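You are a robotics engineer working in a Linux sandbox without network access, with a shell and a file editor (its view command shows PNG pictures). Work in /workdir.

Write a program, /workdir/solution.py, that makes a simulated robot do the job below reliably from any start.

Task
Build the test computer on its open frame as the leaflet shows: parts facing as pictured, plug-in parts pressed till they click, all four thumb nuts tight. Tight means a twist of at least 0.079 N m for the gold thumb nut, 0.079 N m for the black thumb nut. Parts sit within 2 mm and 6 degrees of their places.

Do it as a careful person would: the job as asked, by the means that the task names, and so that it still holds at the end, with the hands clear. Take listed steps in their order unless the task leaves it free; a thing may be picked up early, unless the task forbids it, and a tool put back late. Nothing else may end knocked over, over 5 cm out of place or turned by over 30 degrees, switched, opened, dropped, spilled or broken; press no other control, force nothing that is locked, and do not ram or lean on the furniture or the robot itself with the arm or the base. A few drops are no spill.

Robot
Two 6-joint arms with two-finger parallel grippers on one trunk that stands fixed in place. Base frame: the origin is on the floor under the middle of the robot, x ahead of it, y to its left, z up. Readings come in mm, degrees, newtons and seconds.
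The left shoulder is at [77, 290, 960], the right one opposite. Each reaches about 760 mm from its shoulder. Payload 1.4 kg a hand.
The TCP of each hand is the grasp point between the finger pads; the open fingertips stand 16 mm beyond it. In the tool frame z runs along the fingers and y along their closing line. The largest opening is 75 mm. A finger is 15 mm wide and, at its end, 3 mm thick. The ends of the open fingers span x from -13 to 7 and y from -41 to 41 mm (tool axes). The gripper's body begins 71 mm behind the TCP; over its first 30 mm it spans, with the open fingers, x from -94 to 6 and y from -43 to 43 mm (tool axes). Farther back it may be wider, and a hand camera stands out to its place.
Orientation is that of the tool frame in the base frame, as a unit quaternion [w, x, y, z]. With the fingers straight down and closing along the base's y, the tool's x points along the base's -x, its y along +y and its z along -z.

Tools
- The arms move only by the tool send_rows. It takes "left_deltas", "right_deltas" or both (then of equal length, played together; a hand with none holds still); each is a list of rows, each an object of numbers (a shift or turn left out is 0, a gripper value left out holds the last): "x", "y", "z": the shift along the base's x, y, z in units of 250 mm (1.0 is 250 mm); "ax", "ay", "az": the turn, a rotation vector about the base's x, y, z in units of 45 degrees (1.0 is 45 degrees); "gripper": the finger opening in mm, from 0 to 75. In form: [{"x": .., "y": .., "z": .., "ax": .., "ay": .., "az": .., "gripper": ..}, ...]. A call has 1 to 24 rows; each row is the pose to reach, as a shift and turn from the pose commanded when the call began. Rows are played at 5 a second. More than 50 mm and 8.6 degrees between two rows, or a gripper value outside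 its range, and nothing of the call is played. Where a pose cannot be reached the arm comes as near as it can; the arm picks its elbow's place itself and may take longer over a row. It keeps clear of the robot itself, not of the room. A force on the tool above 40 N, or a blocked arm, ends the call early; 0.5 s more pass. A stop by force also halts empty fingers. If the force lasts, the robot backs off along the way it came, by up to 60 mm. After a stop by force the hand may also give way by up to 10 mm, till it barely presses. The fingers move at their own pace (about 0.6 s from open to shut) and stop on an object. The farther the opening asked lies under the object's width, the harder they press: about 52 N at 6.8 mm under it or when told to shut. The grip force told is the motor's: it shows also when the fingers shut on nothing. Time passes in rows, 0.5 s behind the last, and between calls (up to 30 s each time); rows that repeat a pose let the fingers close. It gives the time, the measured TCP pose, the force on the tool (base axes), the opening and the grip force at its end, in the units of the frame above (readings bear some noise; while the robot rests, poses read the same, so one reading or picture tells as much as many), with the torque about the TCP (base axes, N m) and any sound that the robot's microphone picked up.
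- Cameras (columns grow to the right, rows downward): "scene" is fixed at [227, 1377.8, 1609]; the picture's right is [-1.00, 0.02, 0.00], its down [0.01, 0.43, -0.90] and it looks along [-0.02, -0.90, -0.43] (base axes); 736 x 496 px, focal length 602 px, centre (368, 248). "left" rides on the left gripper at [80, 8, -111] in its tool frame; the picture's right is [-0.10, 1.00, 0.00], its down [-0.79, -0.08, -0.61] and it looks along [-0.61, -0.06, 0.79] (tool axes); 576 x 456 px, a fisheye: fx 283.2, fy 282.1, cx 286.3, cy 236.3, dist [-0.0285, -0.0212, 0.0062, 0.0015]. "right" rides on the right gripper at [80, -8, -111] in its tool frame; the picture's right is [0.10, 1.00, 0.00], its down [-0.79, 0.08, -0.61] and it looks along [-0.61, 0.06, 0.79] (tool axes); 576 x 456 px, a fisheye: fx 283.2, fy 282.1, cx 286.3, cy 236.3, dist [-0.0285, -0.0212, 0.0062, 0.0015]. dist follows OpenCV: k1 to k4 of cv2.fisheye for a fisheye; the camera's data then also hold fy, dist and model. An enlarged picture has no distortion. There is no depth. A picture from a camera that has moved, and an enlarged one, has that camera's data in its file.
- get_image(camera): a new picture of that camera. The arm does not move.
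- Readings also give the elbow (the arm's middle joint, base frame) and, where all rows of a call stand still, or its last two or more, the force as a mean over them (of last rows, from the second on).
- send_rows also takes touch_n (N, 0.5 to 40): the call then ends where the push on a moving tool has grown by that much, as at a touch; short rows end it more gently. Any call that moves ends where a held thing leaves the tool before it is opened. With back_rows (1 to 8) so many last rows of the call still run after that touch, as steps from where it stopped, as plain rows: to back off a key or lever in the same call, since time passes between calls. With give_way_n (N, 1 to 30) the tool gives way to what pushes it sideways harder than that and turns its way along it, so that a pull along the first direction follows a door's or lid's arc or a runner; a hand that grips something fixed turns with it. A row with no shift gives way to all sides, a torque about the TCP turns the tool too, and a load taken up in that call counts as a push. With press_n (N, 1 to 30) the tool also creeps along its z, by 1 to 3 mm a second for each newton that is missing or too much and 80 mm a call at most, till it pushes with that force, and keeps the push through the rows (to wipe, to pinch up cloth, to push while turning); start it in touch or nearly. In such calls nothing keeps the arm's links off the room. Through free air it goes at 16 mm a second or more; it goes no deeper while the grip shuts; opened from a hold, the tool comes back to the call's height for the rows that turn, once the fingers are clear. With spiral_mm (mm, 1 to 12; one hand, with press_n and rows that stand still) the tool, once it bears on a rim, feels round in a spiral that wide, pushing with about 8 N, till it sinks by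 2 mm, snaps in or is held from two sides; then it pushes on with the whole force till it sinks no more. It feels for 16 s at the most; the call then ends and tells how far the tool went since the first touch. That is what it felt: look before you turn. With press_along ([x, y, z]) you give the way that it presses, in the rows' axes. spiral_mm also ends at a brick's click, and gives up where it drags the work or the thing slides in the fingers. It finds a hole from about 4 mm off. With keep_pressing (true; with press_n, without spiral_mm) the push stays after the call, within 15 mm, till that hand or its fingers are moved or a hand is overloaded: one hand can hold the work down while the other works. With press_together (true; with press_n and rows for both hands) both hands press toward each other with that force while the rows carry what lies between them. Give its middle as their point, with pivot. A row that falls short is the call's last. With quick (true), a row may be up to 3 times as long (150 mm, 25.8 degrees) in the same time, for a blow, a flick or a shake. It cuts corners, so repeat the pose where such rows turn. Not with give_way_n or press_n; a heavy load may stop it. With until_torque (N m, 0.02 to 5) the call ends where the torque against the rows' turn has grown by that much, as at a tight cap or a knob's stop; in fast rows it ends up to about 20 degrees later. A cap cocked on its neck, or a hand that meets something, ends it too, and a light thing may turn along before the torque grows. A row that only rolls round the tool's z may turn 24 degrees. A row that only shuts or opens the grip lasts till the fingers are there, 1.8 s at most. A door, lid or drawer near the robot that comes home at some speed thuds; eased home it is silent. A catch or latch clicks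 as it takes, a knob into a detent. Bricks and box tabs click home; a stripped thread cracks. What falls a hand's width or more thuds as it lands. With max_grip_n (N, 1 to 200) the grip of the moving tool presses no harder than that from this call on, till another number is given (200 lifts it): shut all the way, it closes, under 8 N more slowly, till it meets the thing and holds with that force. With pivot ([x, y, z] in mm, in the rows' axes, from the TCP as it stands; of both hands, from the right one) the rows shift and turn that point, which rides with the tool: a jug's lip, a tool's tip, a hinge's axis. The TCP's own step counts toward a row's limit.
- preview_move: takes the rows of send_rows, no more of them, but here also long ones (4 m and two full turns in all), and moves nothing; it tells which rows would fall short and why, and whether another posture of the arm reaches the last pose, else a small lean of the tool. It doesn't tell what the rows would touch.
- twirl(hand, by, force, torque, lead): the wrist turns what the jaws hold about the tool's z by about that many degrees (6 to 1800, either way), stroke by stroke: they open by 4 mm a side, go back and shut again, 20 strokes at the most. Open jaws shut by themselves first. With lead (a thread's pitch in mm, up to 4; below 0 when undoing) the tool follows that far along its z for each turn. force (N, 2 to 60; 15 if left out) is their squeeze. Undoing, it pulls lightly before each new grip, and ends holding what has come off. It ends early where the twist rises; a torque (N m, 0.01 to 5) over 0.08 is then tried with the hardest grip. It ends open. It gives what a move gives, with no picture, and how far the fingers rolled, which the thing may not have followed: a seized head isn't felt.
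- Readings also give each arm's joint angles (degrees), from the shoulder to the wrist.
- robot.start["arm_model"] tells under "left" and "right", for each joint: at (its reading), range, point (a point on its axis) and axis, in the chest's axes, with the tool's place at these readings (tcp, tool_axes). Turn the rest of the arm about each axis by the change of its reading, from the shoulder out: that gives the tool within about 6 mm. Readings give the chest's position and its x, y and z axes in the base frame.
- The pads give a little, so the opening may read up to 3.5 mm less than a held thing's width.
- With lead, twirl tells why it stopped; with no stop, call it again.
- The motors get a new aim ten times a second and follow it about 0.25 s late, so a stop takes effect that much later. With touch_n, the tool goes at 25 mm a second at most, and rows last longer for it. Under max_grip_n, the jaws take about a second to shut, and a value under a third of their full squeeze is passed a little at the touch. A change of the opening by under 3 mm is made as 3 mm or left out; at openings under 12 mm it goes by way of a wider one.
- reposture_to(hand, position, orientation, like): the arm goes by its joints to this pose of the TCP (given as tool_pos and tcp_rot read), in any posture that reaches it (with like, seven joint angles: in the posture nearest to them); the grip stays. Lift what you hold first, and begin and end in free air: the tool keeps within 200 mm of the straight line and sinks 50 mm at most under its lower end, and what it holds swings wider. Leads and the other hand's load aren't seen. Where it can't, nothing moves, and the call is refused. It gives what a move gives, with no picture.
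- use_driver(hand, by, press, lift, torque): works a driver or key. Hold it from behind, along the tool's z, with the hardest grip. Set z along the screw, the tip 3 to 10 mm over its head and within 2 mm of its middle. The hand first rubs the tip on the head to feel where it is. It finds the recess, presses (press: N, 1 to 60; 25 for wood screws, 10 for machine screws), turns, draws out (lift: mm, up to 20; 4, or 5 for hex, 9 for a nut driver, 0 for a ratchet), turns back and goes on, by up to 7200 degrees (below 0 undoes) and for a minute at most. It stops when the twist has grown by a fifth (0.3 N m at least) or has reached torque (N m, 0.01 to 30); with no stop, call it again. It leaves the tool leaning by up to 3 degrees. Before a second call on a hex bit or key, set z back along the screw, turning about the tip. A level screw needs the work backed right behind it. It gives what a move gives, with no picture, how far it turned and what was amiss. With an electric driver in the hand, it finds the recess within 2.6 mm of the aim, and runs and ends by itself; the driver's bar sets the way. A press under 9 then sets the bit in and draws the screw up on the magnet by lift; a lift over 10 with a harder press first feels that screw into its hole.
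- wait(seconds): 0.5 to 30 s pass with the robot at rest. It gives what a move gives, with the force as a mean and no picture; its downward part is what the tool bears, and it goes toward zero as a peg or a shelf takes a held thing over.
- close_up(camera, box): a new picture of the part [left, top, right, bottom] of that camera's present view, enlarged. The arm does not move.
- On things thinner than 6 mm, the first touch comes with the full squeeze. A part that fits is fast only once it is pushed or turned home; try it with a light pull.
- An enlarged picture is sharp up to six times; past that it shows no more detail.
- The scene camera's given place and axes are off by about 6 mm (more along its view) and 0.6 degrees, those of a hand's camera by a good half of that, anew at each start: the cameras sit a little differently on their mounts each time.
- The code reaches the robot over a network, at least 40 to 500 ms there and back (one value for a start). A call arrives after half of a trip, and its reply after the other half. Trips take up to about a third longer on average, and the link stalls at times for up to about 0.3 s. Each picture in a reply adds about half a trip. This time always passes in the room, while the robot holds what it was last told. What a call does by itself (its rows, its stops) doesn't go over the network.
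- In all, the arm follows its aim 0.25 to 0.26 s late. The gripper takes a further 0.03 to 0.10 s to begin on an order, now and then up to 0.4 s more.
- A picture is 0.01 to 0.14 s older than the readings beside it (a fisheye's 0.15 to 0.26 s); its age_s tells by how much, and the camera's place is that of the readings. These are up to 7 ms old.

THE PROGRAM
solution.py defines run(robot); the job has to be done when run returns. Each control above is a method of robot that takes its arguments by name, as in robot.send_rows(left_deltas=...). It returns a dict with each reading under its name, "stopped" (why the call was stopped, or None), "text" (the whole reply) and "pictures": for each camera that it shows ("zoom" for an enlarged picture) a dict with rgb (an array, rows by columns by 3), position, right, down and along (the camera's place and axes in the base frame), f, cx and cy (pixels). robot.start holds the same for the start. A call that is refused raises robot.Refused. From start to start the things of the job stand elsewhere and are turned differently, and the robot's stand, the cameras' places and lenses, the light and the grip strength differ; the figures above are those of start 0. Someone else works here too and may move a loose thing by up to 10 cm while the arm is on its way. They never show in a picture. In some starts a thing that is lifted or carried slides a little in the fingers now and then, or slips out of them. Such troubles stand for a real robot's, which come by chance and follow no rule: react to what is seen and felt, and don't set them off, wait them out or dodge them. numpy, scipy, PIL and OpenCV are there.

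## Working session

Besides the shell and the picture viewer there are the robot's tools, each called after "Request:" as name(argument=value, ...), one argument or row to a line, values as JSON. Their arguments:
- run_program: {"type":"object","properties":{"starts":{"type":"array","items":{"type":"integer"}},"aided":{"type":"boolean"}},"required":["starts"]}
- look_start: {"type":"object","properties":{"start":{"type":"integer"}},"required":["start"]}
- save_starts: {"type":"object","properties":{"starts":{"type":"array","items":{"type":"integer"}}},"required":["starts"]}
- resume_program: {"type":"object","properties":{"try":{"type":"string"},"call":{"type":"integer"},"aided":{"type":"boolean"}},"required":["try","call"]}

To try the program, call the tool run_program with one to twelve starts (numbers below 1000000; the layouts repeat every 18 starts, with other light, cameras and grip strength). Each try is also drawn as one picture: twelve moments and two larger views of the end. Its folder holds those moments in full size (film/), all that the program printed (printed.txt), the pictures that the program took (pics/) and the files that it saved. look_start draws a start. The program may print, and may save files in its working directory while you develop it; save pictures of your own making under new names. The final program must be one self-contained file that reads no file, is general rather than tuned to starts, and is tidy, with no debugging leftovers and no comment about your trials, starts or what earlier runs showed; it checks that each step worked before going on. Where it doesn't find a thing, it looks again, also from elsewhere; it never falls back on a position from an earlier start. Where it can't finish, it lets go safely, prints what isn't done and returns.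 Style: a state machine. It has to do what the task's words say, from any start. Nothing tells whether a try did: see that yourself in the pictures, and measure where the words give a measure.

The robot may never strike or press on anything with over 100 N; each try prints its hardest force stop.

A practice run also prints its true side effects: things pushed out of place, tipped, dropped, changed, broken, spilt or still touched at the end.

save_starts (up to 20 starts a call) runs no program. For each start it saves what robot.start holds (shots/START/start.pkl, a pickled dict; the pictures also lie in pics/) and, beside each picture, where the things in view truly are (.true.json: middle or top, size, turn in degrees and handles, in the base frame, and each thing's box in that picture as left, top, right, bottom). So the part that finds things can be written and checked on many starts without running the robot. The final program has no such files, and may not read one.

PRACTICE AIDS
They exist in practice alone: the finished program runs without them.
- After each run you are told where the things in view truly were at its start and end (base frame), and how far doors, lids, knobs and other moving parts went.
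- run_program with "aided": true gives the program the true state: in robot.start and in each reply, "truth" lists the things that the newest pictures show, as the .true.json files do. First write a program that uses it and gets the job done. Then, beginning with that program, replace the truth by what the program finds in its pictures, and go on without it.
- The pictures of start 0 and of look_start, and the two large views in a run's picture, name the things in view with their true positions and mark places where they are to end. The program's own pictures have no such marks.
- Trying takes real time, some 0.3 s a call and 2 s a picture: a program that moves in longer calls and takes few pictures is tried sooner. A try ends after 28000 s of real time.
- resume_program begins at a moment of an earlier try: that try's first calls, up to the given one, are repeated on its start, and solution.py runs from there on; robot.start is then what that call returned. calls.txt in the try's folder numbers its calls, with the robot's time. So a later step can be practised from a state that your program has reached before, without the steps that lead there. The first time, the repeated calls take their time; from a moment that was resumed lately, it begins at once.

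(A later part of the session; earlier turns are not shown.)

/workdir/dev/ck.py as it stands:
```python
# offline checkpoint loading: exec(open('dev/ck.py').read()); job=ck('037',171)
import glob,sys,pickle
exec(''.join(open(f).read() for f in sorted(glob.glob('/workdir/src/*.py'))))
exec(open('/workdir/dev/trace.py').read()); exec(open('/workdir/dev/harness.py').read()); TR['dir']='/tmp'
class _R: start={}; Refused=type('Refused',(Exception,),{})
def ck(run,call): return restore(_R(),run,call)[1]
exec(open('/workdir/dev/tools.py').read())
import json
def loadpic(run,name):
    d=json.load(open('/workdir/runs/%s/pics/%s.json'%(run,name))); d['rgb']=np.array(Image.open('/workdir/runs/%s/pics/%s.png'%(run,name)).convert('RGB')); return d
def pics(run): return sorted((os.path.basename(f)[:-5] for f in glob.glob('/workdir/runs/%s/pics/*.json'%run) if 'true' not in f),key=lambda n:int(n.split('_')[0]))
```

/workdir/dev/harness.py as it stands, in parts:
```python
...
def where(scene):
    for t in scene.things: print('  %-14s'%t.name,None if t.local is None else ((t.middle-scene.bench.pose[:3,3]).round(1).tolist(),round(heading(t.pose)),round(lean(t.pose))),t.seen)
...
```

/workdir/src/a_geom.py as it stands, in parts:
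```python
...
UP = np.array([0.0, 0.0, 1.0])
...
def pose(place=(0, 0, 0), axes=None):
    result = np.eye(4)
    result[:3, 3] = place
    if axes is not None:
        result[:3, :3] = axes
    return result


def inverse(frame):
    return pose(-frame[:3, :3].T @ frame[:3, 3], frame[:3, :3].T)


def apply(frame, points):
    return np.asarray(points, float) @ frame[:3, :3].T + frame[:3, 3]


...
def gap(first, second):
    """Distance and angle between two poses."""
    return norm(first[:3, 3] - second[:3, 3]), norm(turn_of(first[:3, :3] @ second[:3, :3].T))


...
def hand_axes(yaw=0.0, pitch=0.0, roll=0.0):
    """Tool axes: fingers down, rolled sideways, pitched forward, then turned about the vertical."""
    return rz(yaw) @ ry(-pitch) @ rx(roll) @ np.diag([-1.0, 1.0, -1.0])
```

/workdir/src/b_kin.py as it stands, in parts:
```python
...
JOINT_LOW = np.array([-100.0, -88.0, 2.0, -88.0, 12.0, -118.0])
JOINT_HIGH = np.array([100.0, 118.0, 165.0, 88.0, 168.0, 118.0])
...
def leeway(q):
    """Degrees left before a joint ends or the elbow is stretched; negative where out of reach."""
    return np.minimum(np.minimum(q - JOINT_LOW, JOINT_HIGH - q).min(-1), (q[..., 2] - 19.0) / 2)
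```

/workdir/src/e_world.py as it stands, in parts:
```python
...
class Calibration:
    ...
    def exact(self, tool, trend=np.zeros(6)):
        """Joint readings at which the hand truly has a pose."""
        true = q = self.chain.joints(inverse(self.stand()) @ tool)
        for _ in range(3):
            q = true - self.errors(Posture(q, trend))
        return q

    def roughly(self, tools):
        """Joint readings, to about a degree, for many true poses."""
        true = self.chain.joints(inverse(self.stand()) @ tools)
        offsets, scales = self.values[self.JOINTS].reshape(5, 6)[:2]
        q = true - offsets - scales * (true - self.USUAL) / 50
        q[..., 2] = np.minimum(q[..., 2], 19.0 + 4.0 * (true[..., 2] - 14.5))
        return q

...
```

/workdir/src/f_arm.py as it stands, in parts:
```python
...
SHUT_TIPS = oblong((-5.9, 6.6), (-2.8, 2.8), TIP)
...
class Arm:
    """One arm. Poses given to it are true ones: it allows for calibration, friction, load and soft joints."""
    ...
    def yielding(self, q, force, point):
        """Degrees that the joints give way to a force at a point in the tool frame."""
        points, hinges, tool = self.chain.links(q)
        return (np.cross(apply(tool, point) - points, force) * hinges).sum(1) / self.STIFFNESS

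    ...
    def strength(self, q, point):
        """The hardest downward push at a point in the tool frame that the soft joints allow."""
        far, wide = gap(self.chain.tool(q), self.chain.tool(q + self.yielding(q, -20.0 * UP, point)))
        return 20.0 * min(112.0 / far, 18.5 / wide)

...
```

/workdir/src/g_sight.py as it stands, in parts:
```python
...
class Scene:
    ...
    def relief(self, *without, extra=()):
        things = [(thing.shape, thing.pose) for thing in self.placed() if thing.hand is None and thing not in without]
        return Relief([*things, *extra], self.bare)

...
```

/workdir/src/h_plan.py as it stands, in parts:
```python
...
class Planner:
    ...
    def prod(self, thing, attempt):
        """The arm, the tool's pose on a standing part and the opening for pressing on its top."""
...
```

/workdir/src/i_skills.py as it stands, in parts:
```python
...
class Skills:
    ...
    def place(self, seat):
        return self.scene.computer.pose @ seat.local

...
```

```bash
cd /workdir && cat > q.sh <<'E'
#!/bin/bash
for r in $@; do echo "#### $r  (swinging $(grep -c swinging runs/$r/printed.txt))"; grep -E "^Trouble|GIVING|^coax|Not |^dragged|^shoved|^drawn|^tipped|heard: (pop|thud|crack)|checkpoint.*(accept|shed|search|press|refit) |TIME CAP|^END|Error|^hole.* 0\.[0-6][0-9]* [-0-9.]*$" runs/$r/printed.txt | sed 's/; the commanded pose is now the measured one//; s/== checkpoint //; s/ real=[0-9]*//' | awk '{k=$2" "$3" "$4; if($2=="search"){n++; next}; if(n){printf "(%d searches) ",n; n=0}; if($2=="accept"||$2=="press"||$2=="refit") printf "%s; ", $0; else print "\n  " $0}' | grep -v '^$' | cut -c1-420; echo; done
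E
chmod +x q.sh; ./q.sh 055_start45 055_start52
```

```text
#### 055_start45  (swinging 42)
  drawn [-62.79 -16.82   0.  ] [-61.8  -14.73   3.19] (63.561777407074246, 0.8892109759994915) [10.2  2.8 -6.3] 8.4
  drawn [-24.75  24.75   0.  ] [-25.92  26.     1.33] (36.678426538025775, 0.33990093193370174) [ 6.5 -6.2 -8.2] 8.1
  drawn [-50.   0.   0.] [-53.93   6.48   2.25] (54.05523395752754, 2.1668527326087004) [ 9.6  1.8 -5.6] 8.4
181 accept mainboard t=370; 255 accept gold nut t=583; 320 accept gold nut t=782; 343 accept processor t=836; 365 accept contact frame t=888; 394 accept heat sink t=952; 456 accept black nut t=1128; 504 accept black nut t=1280; 554 accept power module t=1404; 
  Trouble in 'check': the memory does not sit right
624 accept memory t=1583; 658 press memory t=1676; 677 accept memory t=1724; 
  Trouble in 'pick': the left arm was stopped: stopped in row 16 (left hand): the arm was blocked
741 press cooler t=1908; 757 accept cooler t=1948; 
  coax fan drag right -29.48 20.0 [ 30.1  -16.06   0.  ] [ 735.   -290.    755.44]
  dragged [ 30.1  -16.06   0.  ] [ 32.77 -18.82  -0.8 ] [-1.1 -0.5  3.4]
  coax fan drag right -23.74 20.0 [12.17 -6.16  0.  ] [ 740.   -295.    755.13]
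  dragged [12.17 -6.16  0.  ] [13.05 -9.02 -0.92] [-3.   0.3  3.5]
  coax fan drag right -26.99 20.0 [ 10.56 -27.96   0.  ] [ 745.   -320.    754.98]
  dragged [ 10.56 -27.96   0.  ] [  8.92 -36.28  -1.02] [-1.6  1.4  4.4]
  coax fan shove right -18.75 0.0 [  0.07 -25.8    0.  ] [ 750.   -345.    753.85]
  shoved [  0.07 -25.8    0.  ] [  2.91 -31.32   2.06] [ 2.2  1.  -0.4]
  coax fan drag right -38.09 20.0 [-24.91 -42.53   0.  ] [ 725.  -390.   753.9]
  dragged [-24.91 -42.53   0.  ] [-20.59 -42.23  -1.28] [3.5 2.  4.1]
  coax fan drag right -41.75 20.0 [-45.17 -20.31   0.  ] [ 685.   -415.    753.71]
  dragged [-45.17 -20.31   0.  ] [-43.79 -20.14  -1.62] [1.8 1.5 5.1]
  coax fan drag right -40.92 0.0 [-38.25   7.56   0.  ] [ 655.   -415.    753.32]
  dragged [-38.25   7.56   0.  ] [-37.52   6.84  -1.29] [ 3.  -0.3  6.2]
  coax fan drag right -55.77 54.0 [-126.21   -2.73    0.  ] [ 530.   -415.    753.24]
  dragged [-126.21   -2.73    0.  ] [-131.34   -0.38   -1.98] [ 1.4 -0.2  6.3]
  coax fan drag right -53.45 54.0 [-80.69   1.9    0.  ] [ 455.   -410.    752.77]
  dragged [-80.69   1.9    0.  ] [-83.77   4.01  -0.63] [2.4 0.8 5.6]
  coax fan tip_up right 8.8 0.0 None [ 458.72 -354.99  744.  ]
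  tipped [-0.82 -2.6  -0.07] [1.1 0.7 4.9]
924 press fan t=2401; 940 accept fan t=2436; 969 accept button t=2507; 1008 accept drive t=2620; 1074 press card t=2792; 1092 press card t=2845; 1108 press card t=2886; 1127 press card t=2934; 1145 press card t=2980; 1162 press card t=3023; 
  Trouble in 'check': the card does not sit right
  Trouble in 'pick': the fingers do not get round the card
1284 press card t=3347; 1302 press card t=3400; 1317 press card t=3441; 1335 press card t=3487; 1354 press card t=3536; 1372 press card t=3580; 
  Trouble in 'check': the card does not sit right
  !!!! TIME CAP

#### 055_start52  (swinging 36)
  drawn [-48.3   12.94   0.  ] [-57.57  12.38   0.98] (58.47764203740463, 2.239325790055855) [ 8.4 -3.  -5.9] 8.1
  drawn [-62.79 -16.82   0.  ] [-65.83  -8.48   2.25] (66.50453193684122, 1.7244232160082227) [ 8.7  5.  -6.8] 8.4
  drawn [-50.   0.   0.] [-61.6   -3.05   1.66] (61.17670321823568, 3.020834367585821) [ 7.9 -1.4 -7.6] 8.1
233 accept mainboard t=465; 
  Trouble in 'tighten': the fingers have slipped off the gold nut
316 accept gold nut t=682; 
  Trouble in 'tighten': the fingers have slipped off the gold nut
385 accept gold nut t=865; 415 accept processor t=932; 438 accept contact frame t=980; (1 searches) 495 accept heat sink t=1084; 544 accept black nut t=1225; 604 accept black nut t=1415; 
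  Trouble in 'pick': the right arm was stopped: stopped in row 9 (right hand): the held thing left the tool
(1 searches) 675 refit power module t=1571; 695 accept power module t=1614; 747 press memory t=1745; 766 accept memory t=1790; 817 press memory t=1911; 835 accept memory t=1951; 881 press cooler t=2073; 895 accept cooler t=2101; 980 press fan t=2344; 995 accept fan t=2380; 1022 accept button t=2432; 1074 accept drive t=2570; 1127 press card t=2699; 1154 press card t=2761; 1172 accept card t=2800; 
  END calls 1173 t 2806.8 real 4706 cpu 342
```

```bash
cd /workdir && awk '/checkpoint 1008 accept/,/checkpoint 1200/' runs/055_start45/printed.txt | grep -v "^[0-9][0-9][0-9] meas\|^swing" | cut -c1-170 | head -120
```

```text
== checkpoint 1008 accept drive t=2620 real=4150
choose card pick right 68.5 30.1 [ 0.5  -0.01 -0.87] [ 606.76 -333.12  744.08]
== checkpoint 1008 pick card t=2620 real=4154
close_on miss [-2.27 -0.02 -1.17]
close_on miss [-0.76  0.46 -1.35]
close_on miss [-1.67 -0.33  0.25]
gripped 16.5 16.7
choose card hand_over left 64.82 65.8 [ 0.54 -0.47 -0.7 ] [418.86  64.1  933.06]
== checkpoint 1019 hand_over card t=2653 real=4180
close_on miss [1.01 1.73 0.88]
close_on miss [ 0.39 -0.3  -0.23]
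gripped 49.5 49.8
choose card hand_over right 51.04 32.7 [ 0.18  0.95 -0.27] [457.78   1.46 907.93]
== checkpoint 1033 hand_over card t=2690 real=4234
close_on miss [-0.17  4.72 -1.96]
close_on miss [-0.83  2.48 -0.51]
close_on miss [-0.02 -1.37 -0.19]
gripped 16.5 16.7
choose card deliver right 35.97 30.1 [ 0.06  0.86 -0.5 ] [584.21  56.6  762.93]
== checkpoint 1049 deliver card t=2733 real=4296
witness [ 36.07  24.99  93.97  38.57 103.67  32.37]
hover [ 0.01 -0.9 ] 13.97 14.12 [-0.09  1.04 -1.64  1.06 -0.41 -0.3 ]
lower [-0.83  0.23] [10.15 10.42] [-2.2 -0.7 -1.1] 
bear 4.0 [1.78 1.29] [0.29 1.66] [0.6 1.3 0.4] 
lower [0.32 2.13] [1.96 2.06] [-2.8 -1.6 -1.5] 
bear 6.0 [1.15 1.81] [-0.61 -0.14] [1.8 0.6 3.3] 
bear 12.0 [1.89 0.77] [-4.44 -3.43] [ 1.4 -0.2 11.7] 
bear 12.23 [ 2.58 -1.19] [-5.22 -4.2 ] [-0.6 -0.6  9.6] 
== checkpoint 1070 check card t=2790 real=4423
inspect [0.09 1.16] 1.11 3.27
== checkpoint 1074 press card t=2792 real=4431
press [-1.35  0.12 -9.  ] [-0.13  1.42 -2.  ] [-0.04  0.37  0.29] [2.2 0.8 7.5] 
   #1087 send_rows [] stopped in row 24 (left hand): the arm was blocked (hand on something outside); the commanded pose is now the measured one []
== checkpoint 1090 check card t=2843 real=4520
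inspect [-0.05  0.38] 0.85 2.56
== checkpoint 1092 press card t=2845 real=4527
press [-1.34  0.12 -8.94] [-0.84  1.06 -1.81] [0.09 0.35 0.1 ] [ 1.5 -0.5  7.7] 
   #1103 send_rows [] stopped in row 24 (left hand): the arm was blocked (hand on something outside); the commanded pose is now the measured one []
== checkpoint 1106 check card t=2884 real=4619
inspect [-0.22  0.42] 0.55 2.02
== checkpoint 1108 press card t=2886 real=4626
press [-1.34  0.12 -8.92] [-0.25  0.43 -1.95] [-0.1   0.22  0.21] [ 1.6 -0.7  7.5] 
   #1119 send_rows [] stopped in row 24 (left hand): the arm was blocked (hand on something outside); the commanded pose is now the measured one []
press [-1.07  0.1  -7.14] [-10.07   2.     0.82] [ 0.3   2.28 -0.58] [-0.8 -0.2  5.1] 
   #1122 send_rows [] stopped in row 8 (left hand): the arm was blocked (hand on something outside); the commanded pose is now the measured one []
== checkpoint 1125 check card t=2932 real=4743
inspect [-0.04  0.09] 1.66 2.45
== checkpoint 1127 press card t=2934 real=4750
press [-1.35  0.13 -8.97] [ 0.84  0.79 -2.38] [0.11 0.01 0.31] [0.6 0.  8.5] 
   #1137 send_rows [] stopped in row 24 (left hand): the arm was blocked (hand on something outside); the commanded pose is now the measured one []
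press [-1.08  0.1  -7.17] [-10.26   2.59   1.14] [ 0.71  2.41 -0.63] [ 0.5 -1.4  4.9] 
   #1140 send_rows [] stopped in row 9 (left hand): the arm was blocked (hand on something outside); the commanded pose is now the measured one []
== checkpoint 1143 check card t=2978 real=4852
inspect [ 0.2 -0. ] 0.53 3.55
== checkpoint 1145 press card t=2980 real=4860
press [-1.36  0.13 -9.04] [ 1.81  1.9  -2.67] [0.12 0.   0.57] [ 2.5 -1.1  8.4] 
   #1154 send_rows [] stopped in row 24 (left hand): the arm was blocked (hand on something outside); the commanded pose is now the measured one []
press [-1.09  0.1  -7.23] [-9.95  4.44  0.6 ] [ 0.62  2.32 -0.13] [-0.2  0.   5.1] 
   #1157 send_rows [] stopped in row 8 (left hand): the arm was blocked (hand on something outside); the commanded pose is now the measured one []
== checkpoint 1160 check card t=3022 real=4961
inspect [0.21 0.02] 0.64 3.51
== checkpoint 1162 press card t=3023 real=4967
press [-1.35  0.12 -8.99] [-1.03  0.5  -2.19] [0.14 0.29 0.14] [ 3.7 -0.6  8.7] 
   #1171 send_rows [] stopped in row 24 (left hand): the arm was blocked (hand on something outside); the commanded pose is now the measured one []
press [-1.08  0.1  -7.19] [-10.55   2.56   1.01] [ 0.44  2.53 -0.24] [ 0.6 -0.5  4.4] 
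   #1174 send_rows [] stopped in row 8 (left hand): the arm was blocked (hand on something outside); the commanded pose is now the measured one []
== checkpoint 1177 check card t=3064 real=5054
inspect [0.22 0.11] 0.83 3.66
Trouble in 'check': the card does not sit right
== checkpoint 1179 recover card t=3065 real=5060
choose card pick right 158.4 22.1 [ 0.05  0.96 -0.29] [584.34  55.88 765.19]
== checkpoint 1180 pick card t=3070 real=5074
close_on miss [-24.91  -3.73 -42.22]
close_on miss [-33.45  -8.48 -35.74]
close_on miss [-31.82  -8.88 -36.71]
Trouble in 'pick': the fingers do not get round the card
== checkpoint 1203 recover card t=3130 real=5221
== checkpoint 1205 review card t=3136 real=5238
choose card pick right 161.62 22.1 [ 0.04  0.96 -0.27] [584.72  59.17 765.31]
== checkpoint 1209 pick card t=3145 real=5253
close_on miss [-1.82 -2.66  2.19]
close_on miss [-2.05 -1.08  1.58]
close_on miss [-3.78 -2.79  0.72]
close_on miss [-2.31 -2.49  0.37]
close_on miss [-1.44 -1.57 -0.49]
gripped 16.3 16.7
choose card hand_over left 147.69 32.7 [ 0.46 -0.62 -0.64] [455.88 -17.25 984.22]
== checkpoint 1224 hand_over card t=3186 real=5320
close_on miss [ 0.37 -2.24  0.64]
close_on miss [-0.9  -0.7   0.53]
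gripped 16.5 16.7
choose card hand_over right 135.2 32.7 [-0.1   0.68 -0.72] [393.84  12.49 958.96]
== checkpoint 1239 hand_over card t=3231 real=5393
close_on miss [-3.59 -0.23  2.47]
close_on miss [-1.97  1.16  2.13]
close_on miss [-3.58  1.12  2.88]
close_on miss [-2.94  0.85  2.85]
close_on miss [-4.01  0.88  3.64]
close_on miss [-4.48 -0.62  4.18]
close_on miss [-1.95  0.72  2.88]
gripped 16.5 16.7
choose card deliver right 121.01 26.1 [ 0.07  0.86 -0.5 ] [584.21  55.84 762.97]
== checkpoint 1258 deliver card t=3285 real=5492
witness [ 36.15  25.74  95.27  36.57 103.67  32.45]
hover [-0.8   0.97] 12.19 12.41 [-0.13 -0.13  0.28 -0.04 -0.42 -0.01]
hover [-0.05  0.48] 7.84 8.54 [-0.08 -1.16  1.78 -1.19 -0.31  0.05]
lower [-1.59  0.43] [7.91 8.45] [-0.3 -1.  -1.4] 
bear 4.0 [1.63 1.14] [0.74 2.22] [0.8 0.6 0.3] 
lower [-0.34  1.53] [2.56 2.7 ] [ 1.8  0.5 -1.3] 
bear 6.0 [0.17 0.79] [-0.57  0.35] [-0.5 -0.5  4.6] 
bear 12.0 [1.96 0.66] [-3.73 -1.64] [ 1.5  0.  10.2] 
bear 12.62 [ 2.07 -0.7 ] [-4.36 -1.98] [ 0.8  0.5 11.1] 
== checkpoint 1280 check card t=3345 real=5649
inspect [0.3  1.75] 0.88 3.26
== checkpoint 1284 press card t=3347 real=5660
press [-1.35  0.12 -8.98] [-0.31  1.47 -2.05] [0.42 0.34 0.08] [ 0.6 -0.7  7.7] 
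   #1297 send_rows [] stopped in row 24 (left hand): the arm was blocked (hand on something outside); the commanded pose is now the measured one []
== checkpoint 1300 check card t=3399 real=5763
inspect [0.13 0.34] 1.74 2.5
== checkpoint 1302 press card t=3400 real=5770
```

```bash
cd /workdir && sed -n '/    def prod/,/    def vantage/p;/    def berth/,/    def lifted/p' src/h_plan.py
```

```text
    def prod(self, thing, attempt):
        """The arm, the tool's pose on a standing part and the opening for pressing on its top."""
        size, crown = np.ptp(thing.shape.corners, axis=0)[:2], thing.kind.crown
        along, across = np.eye(3)[np.argsort(-size)]
        tips, touches = SHUT_TIPS, []
        tilts = [np.eye(3), *(turn(axis * angle) for axis in (along, across) for angle in range(-40, 41, 10) if angle)]
        for tilt, closing in itertools.product(tilts, (along, -along, across, -across)):
            axes = tilt @ np.c_[np.cross(closing, -UP), closing, -UP]
            touching = tips[tips @ axes[2] < (tips @ axes[2]).min() + 0.1]
            spread = size.max() > 40 and abs(axes[:, 1] @ along) > 0.999
            wobble = (size.min() < 20 < size.max() / 2) * (12.5 - np.ptp(touching @ axes.T @ across)) * (0.2 + 0.1 * norm(crown[:2]))
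            touches.append((pose(crown - axes @ touching.mean(0), axes), 0.35 * size.max() * spread, wobble))
        touches = Grasps(*zip(*touches))
        costs = self.standing_costs(touches, raised(thing.pose, 5.0)[None], self.scene.relief(), 3.0)[0][0] + touches.costs
        if not np.isfinite(costs).any():
            raise Trouble(f"the top of the {thing.name} is out of reach")
        for side, index in np.argwhere(np.isfinite(costs)):
            arm, frame = self.arms[side], touches.frames[index]
            strength = arm.strength(arm.calibration.exact(thing.pose @ frame), apply(inverse(frame), crown))
            costs[side, index] += max(36.0 + 4 * attempt - strength, 0.0) * (0.3 + 0.3 * attempt)
        side, index = np.unravel_index(costs.argmin(), costs.shape)
        return self.arms[side], touches.frames[index], touches.widths[index]

    def vantage(self, arm, thing):
    def berth(self):
        """Where the frame is handiest: between the trays, near the bench's edge, toward the left arm."""
        bench, frame = self.scene.bench.pose, self.scene.computer.pose
        square = rz(wrap(heading(bench) - heading(frame), 90)) @ frame[:3, :3]
        reach = np.abs(self.scene.computer.kind.shape.corners @ (bench[:3, :3].T @ square).T).max(0)
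        x = max(BENCH_X[0] + reach[0] + 6.0, apply(inverse(bench), (430, 0, 0))[0])
        right, left = RACK_AT[1] + 120 + reach[1], -104 - reach[1]
        return pose(apply(bench, (x, max(left - 18.0, (left + right) / 2), 0)), square)

    @staticmethod
    def remoteness(frame, berth):
        away = (frame - berth)[:2, 3]
        return math.hypot(away[0], 0.6 * away[1]) + 1.2 * max(gap(frame, berth)[1] - 3.0, 0.0)

    def lane(self, berth, margin):
        """A block over the ground that the frame covers on its way."""
        corners = np.vstack([apply(frame, self.scene.computer.kind.shape.corners) for frame in (self.scene.computer.pose, berth)])
        corners = np.vstack([corners[:, :2] + margin * rz(angle)[:2, 0] for angle in range(0, 360, 45)])
        return Shape([prism(corners[ConvexHull(corners).vertices], (BENCH_TOP - 10, BENCH_TOP + 200), None, sharp=False)])

    def reserved(self):
        """The strip beside the rack, if a flat fan is yet to be tipped up there."""
        strip = Shape([box((-130, 130), (-250, -100), (0, 100), None, pose(RACK_AT), sharp=False)])
        return [(strip, self.scene.bench.pose) for fan in self.scene.named("fan") if fan.local is not None and lean(fan.pose) > 60]

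    def pull(self, berth):
        """The pull at a stud that brings the frame nearest to its berth, or None."""
        computer, relief = self.scene.computer, self.scene.relief(self.scene.computer)
        rim = sheet([(-103, -123, 0), (103, -123, 0), (103, 123, 0), (-103, 123, 0)], 4.0)
        feet = oblong((-94, 94), (-112, 112), 0)
        grasps = grasps_of(computer.kind)
        standing, _ = self.standing_costs(grasps, computer.pose[None], self.scene.relief())

        def distance(frame):
            return self.remoteness(frame, berth)

        pulls = []
        for stud, length, angle in itertools.product(STUDS, (15, 25, 35, 50, 65), range(0, 360, 15)):
            shift = length * rz(angle)[:, 0]
            frames = towed(computer, apply(computer.pose, (*stud, 0)), shift)
            if (distance(frames[-1]) < distance(computer.pose) - 6 and relief.heights(placed(frames[1:], rim)).max() < BENCH_TOP + 1
                    and relief.heights(placed(frames, feet)).min() > BENCH_TOP - 1):
                own = np.linalg.norm(grasps.frames[:, :2, 3] - stud, axis=1) < 40
                ends = np.array([shifted(tool, shift) for tool in computer.pose @ grasps.frames])
                costs = standing[0] + grasps.costs + [np.where(own, self.reach_costs(arm, ends, relief), np.inf) for arm in self.arms]
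                side, k = np.unravel_index(costs.argmin(), costs.shape)
                cost = distance(frames[-1]) + costs.min()
                pulls.append(Move("draw", self.arms[side], grasps.frames[k], grasps.widths[k], frames[-1], 22.0, cost, shift))
        return min((move for move in pulls if np.isfinite(move.cost)), key=lambda move: move.cost, default=None)

    # ---- ways through the air

    def lifted(self, arm, q, height, aside):
```

```bash
cd /workdir && cat > /tmp/t.py <<'E'
exec(open('/workdir/dev/ck.py').read())
job=ck('055_start45',1074); K=job.skills; P=job.planner; t=job.thing; seat=job.goal
print(JOINT_LOW,JOINT_HIGH,Arm.STIFFNESS)
arm,touch,op=P.prod(t,0); tool=K.place(seat)@touch; q=arm.calibration.exact(tool); tips=apply(inverse(touch),t.kind.crown)
print(arm.side,op,tool[:3,2],q,apply(tool,tips))
for F in (12,20,27,35):
    d=arm.yielding(q,-F*UP,tips); print(F,d,q+d,gap(arm.chain.tool(q),arm.chain.tool(q+d)))
# search of all hand poses
rel=job.scene.relief(); out=[]
for along in (-36,-24,0,24,36):
  pt=apply(K.place(seat),t.kind.crown+(along,0,0))
  for arm in job.arms:
    w=pt-arm.chain.base; yaw0=math.degrees(math.atan2(w[1],w[0]))
    for sw,pitch,roll in itertools.product((-30,-15,0,15,30),range(0,45,5),range(-120,121,15)):
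        ax=hand_axes(yaw0+sw,pitch,roll); low=SHUT_TIPS[(SHUT_TIPS@ax[2]).argmin()]
        tool=pose(pt-ax@low,ax); q=arm.calibration.roughly(tool)
        if leeway(q)>0.5 and q[2]>22:
            d=arm.yielding(q,-UP,low); room=np.where(d>0,(JOINT_HIGH-q)/(d+1e-9),(JOINT_LOW-q)/(d-1e-9)).min()
            out.append((round(arm.strength(q,low),1),round(room),arm.side,along,sw,pitch,roll,q.round()))
out.sort(key=lambda e:-e[0]); 
for o in out[:8]: print(o)
out.sort(key=lambda e:-e[1]); 
for o in out[:5]: print(o)
E
OMP_NUM_THREADS=1 python3 /tmp/t.py; sed -n '/^def hand_axes/,$p' src/a_geom.py; grep -n "SHUT_TIPS =" src/*.py; awk '$1>=1084 && $1<=1124' runs/055_start45/calls.txt | cut -c1-100 | head -50 | tr '\n' ';'
```

```text
[-100.  -88.    2.  -88.   12. -118.] [100. 118. 165.  88. 168. 118.] [1396.26 1396.26 1396.26  174.53  174.53  174.53]
left 0.0 [ 0.49 -0.04 -0.87] [ 23.78  48.86  72.9   28.14  98.95 105.74] [594.08  55.4  828.93]
12 [ 0.    4.96  3.26  9.55  0.87 -1.58] [ 23.78  53.82  76.15  37.69  99.82 104.16] (108.10214416884618, 18.11732912286901)
20 [ 0.    8.27  5.43 15.92  1.44 -2.64] [ 23.78  57.13  78.32  44.06 100.39 103.1 ] (175.28426273485073, 30.206313141233437)
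27 [ 0.   11.17  7.33 21.49  1.95 -3.57] [ 23.78  60.03  80.22  49.63 100.9  102.18] (230.22471946767686, 40.79004186091096)
35 [ 0.   14.48  9.5  27.86  2.52 -4.62] [ 23.78  63.34  82.39  56.   101.48 101.12] (288.05722220273884, 52.89123562159972)
(18.0, 72, 'left', -36, -15, 25, 0, array([ 21.,  72.,  22.,  60.,  83., -15.]))
(18.0, 75, 'left', -36, 15, 25, 0, array([22., 70., 25., 59., 96., 13.]))
(17.9, 61, 'right', 24, 30, 35, -90, array([ 49.,  93.,  30., -29., 167., -51.]))
(17.9, 67, 'right', 24, 30, 40, -90, array([ 49.,  90.,  35., -31., 167., -46.]))
(17.8, 81, 'left', -36, -15, 30, -15, array([ 16.,  71.,  25.,  58.,  65., -20.]))
(17.8, 79, 'left', -36, 0, 25, 0, array([21., 69., 28., 56., 89., -1.]))
(17.5, 81, 'left', -36, -30, 20, 15, array([ 25.,  69.,  30.,  56.,  94., -26.]))
(17.5, 83, 'left', -36, 30, 20, -15, array([18., 68., 31., 55., 85., 24.]))
(15.3, 152, 'left', -36, 30, 25, -60, array([ 6., 59., 71.,  6., 39., 21.]))
(15.1, 152, 'left', -36, -30, 30, 60, array([ 37.,  57.,  74.,   1., 140., -20.]))
(15.4, 151, 'left', -36, -30, 25, 60, array([ 37.,  59.,  68.,   9., 141., -22.]))
(15.0, 151, 'left', -36, 30, 30, -60, array([ 7., 56., 76., -2., 40., 20.]))
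(15.0, 150, 'left', -24, -30, 30, 60, array([ 38.,  58.,  73.,   2., 140., -21.]))
def hand_axes(yaw=0.0, pitch=0.0, roll=0.0):
    """Tool axes: fingers down, rolled sideways, pitched forward, then turned about the vertical."""
    return rz(yaw) @ ry(-pitch) @ rx(roll) @ np.diag([-1.0, 1.0, -1.0])

src/f_arm.py:5:SHUT_TIPS = oblong((-5.9, 6.6), (-2.8, 2.8), TIP)
1084 2827.7 s send_rows;1085 2829.7 s send_rows;1086 2831.8 s send_rows;1087 2838.0 s send_rows;1088 2839.0 s reposture_to;1089 2840.7 s send_rows;1090 2843.2 s send_rows;1091 2845.1 s send_rows;1092 2845.5 s close_up;1093 2853.0 s send_rows;1094 2854.2 s send_rows;1095 2854.6 s close_up;1096 2857.3 s send_rows;1097 2861.8 s send_rows;1098 2864.8 s send_rows;1099 2866.9 s send_rows;1100 2869.0 s send_rows;1101 2871.1 s send_rows;1102 2873.1 s send_rows;1103 2879.3 s send_rows;1104 2880.4 s reposture_to;1105 2882.0 s send_rows;1106 2884.5 s send_rows;1107 2886.3 s send_rows;1108 2886.6 s close_up;1109 2894.3 s send_rows;1110 2895.8 s send_rows;1111 2896.2 s close_up;1112 2899.1 s send_rows;1113 2903.6 s send_rows;1114 2906.6 s send_rows;1115 2908.7 s send_rows;1116 2910.8 s send_rows;1117 2912.8 s send_rows;1118 2915.0 s send_rows;1119 2921.2 s send_rows;1120 2922.3 s reposture_to;1121 2924.5 s send_rows;1122 2927.2 s send_rows;1123 2928.3 s reposture_to;1124 2929.9 s send_rows;
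```

```bash
cd /workdir && ls && wc -l src/*.py
```

```text
dev
dump.py
lib.py
m.py
mk.py
old
p.sh
pics
q.sh
runs
shots
sims.sh
solution.py
src
start0
tab.py
   149 src/a_geom.py
    84 src/b_kin.py
   544 src/c_vision.py
   212 src/d_models.py
   114 src/d_parts.py
   184 src/e_world.py
   247 src/f_arm.py
   440 src/g_sight.py
   546 src/h_plan.py
   253 src/h_slide.py
   751 src/i_skills.py
   245 src/j_job.py
  3769 total
```

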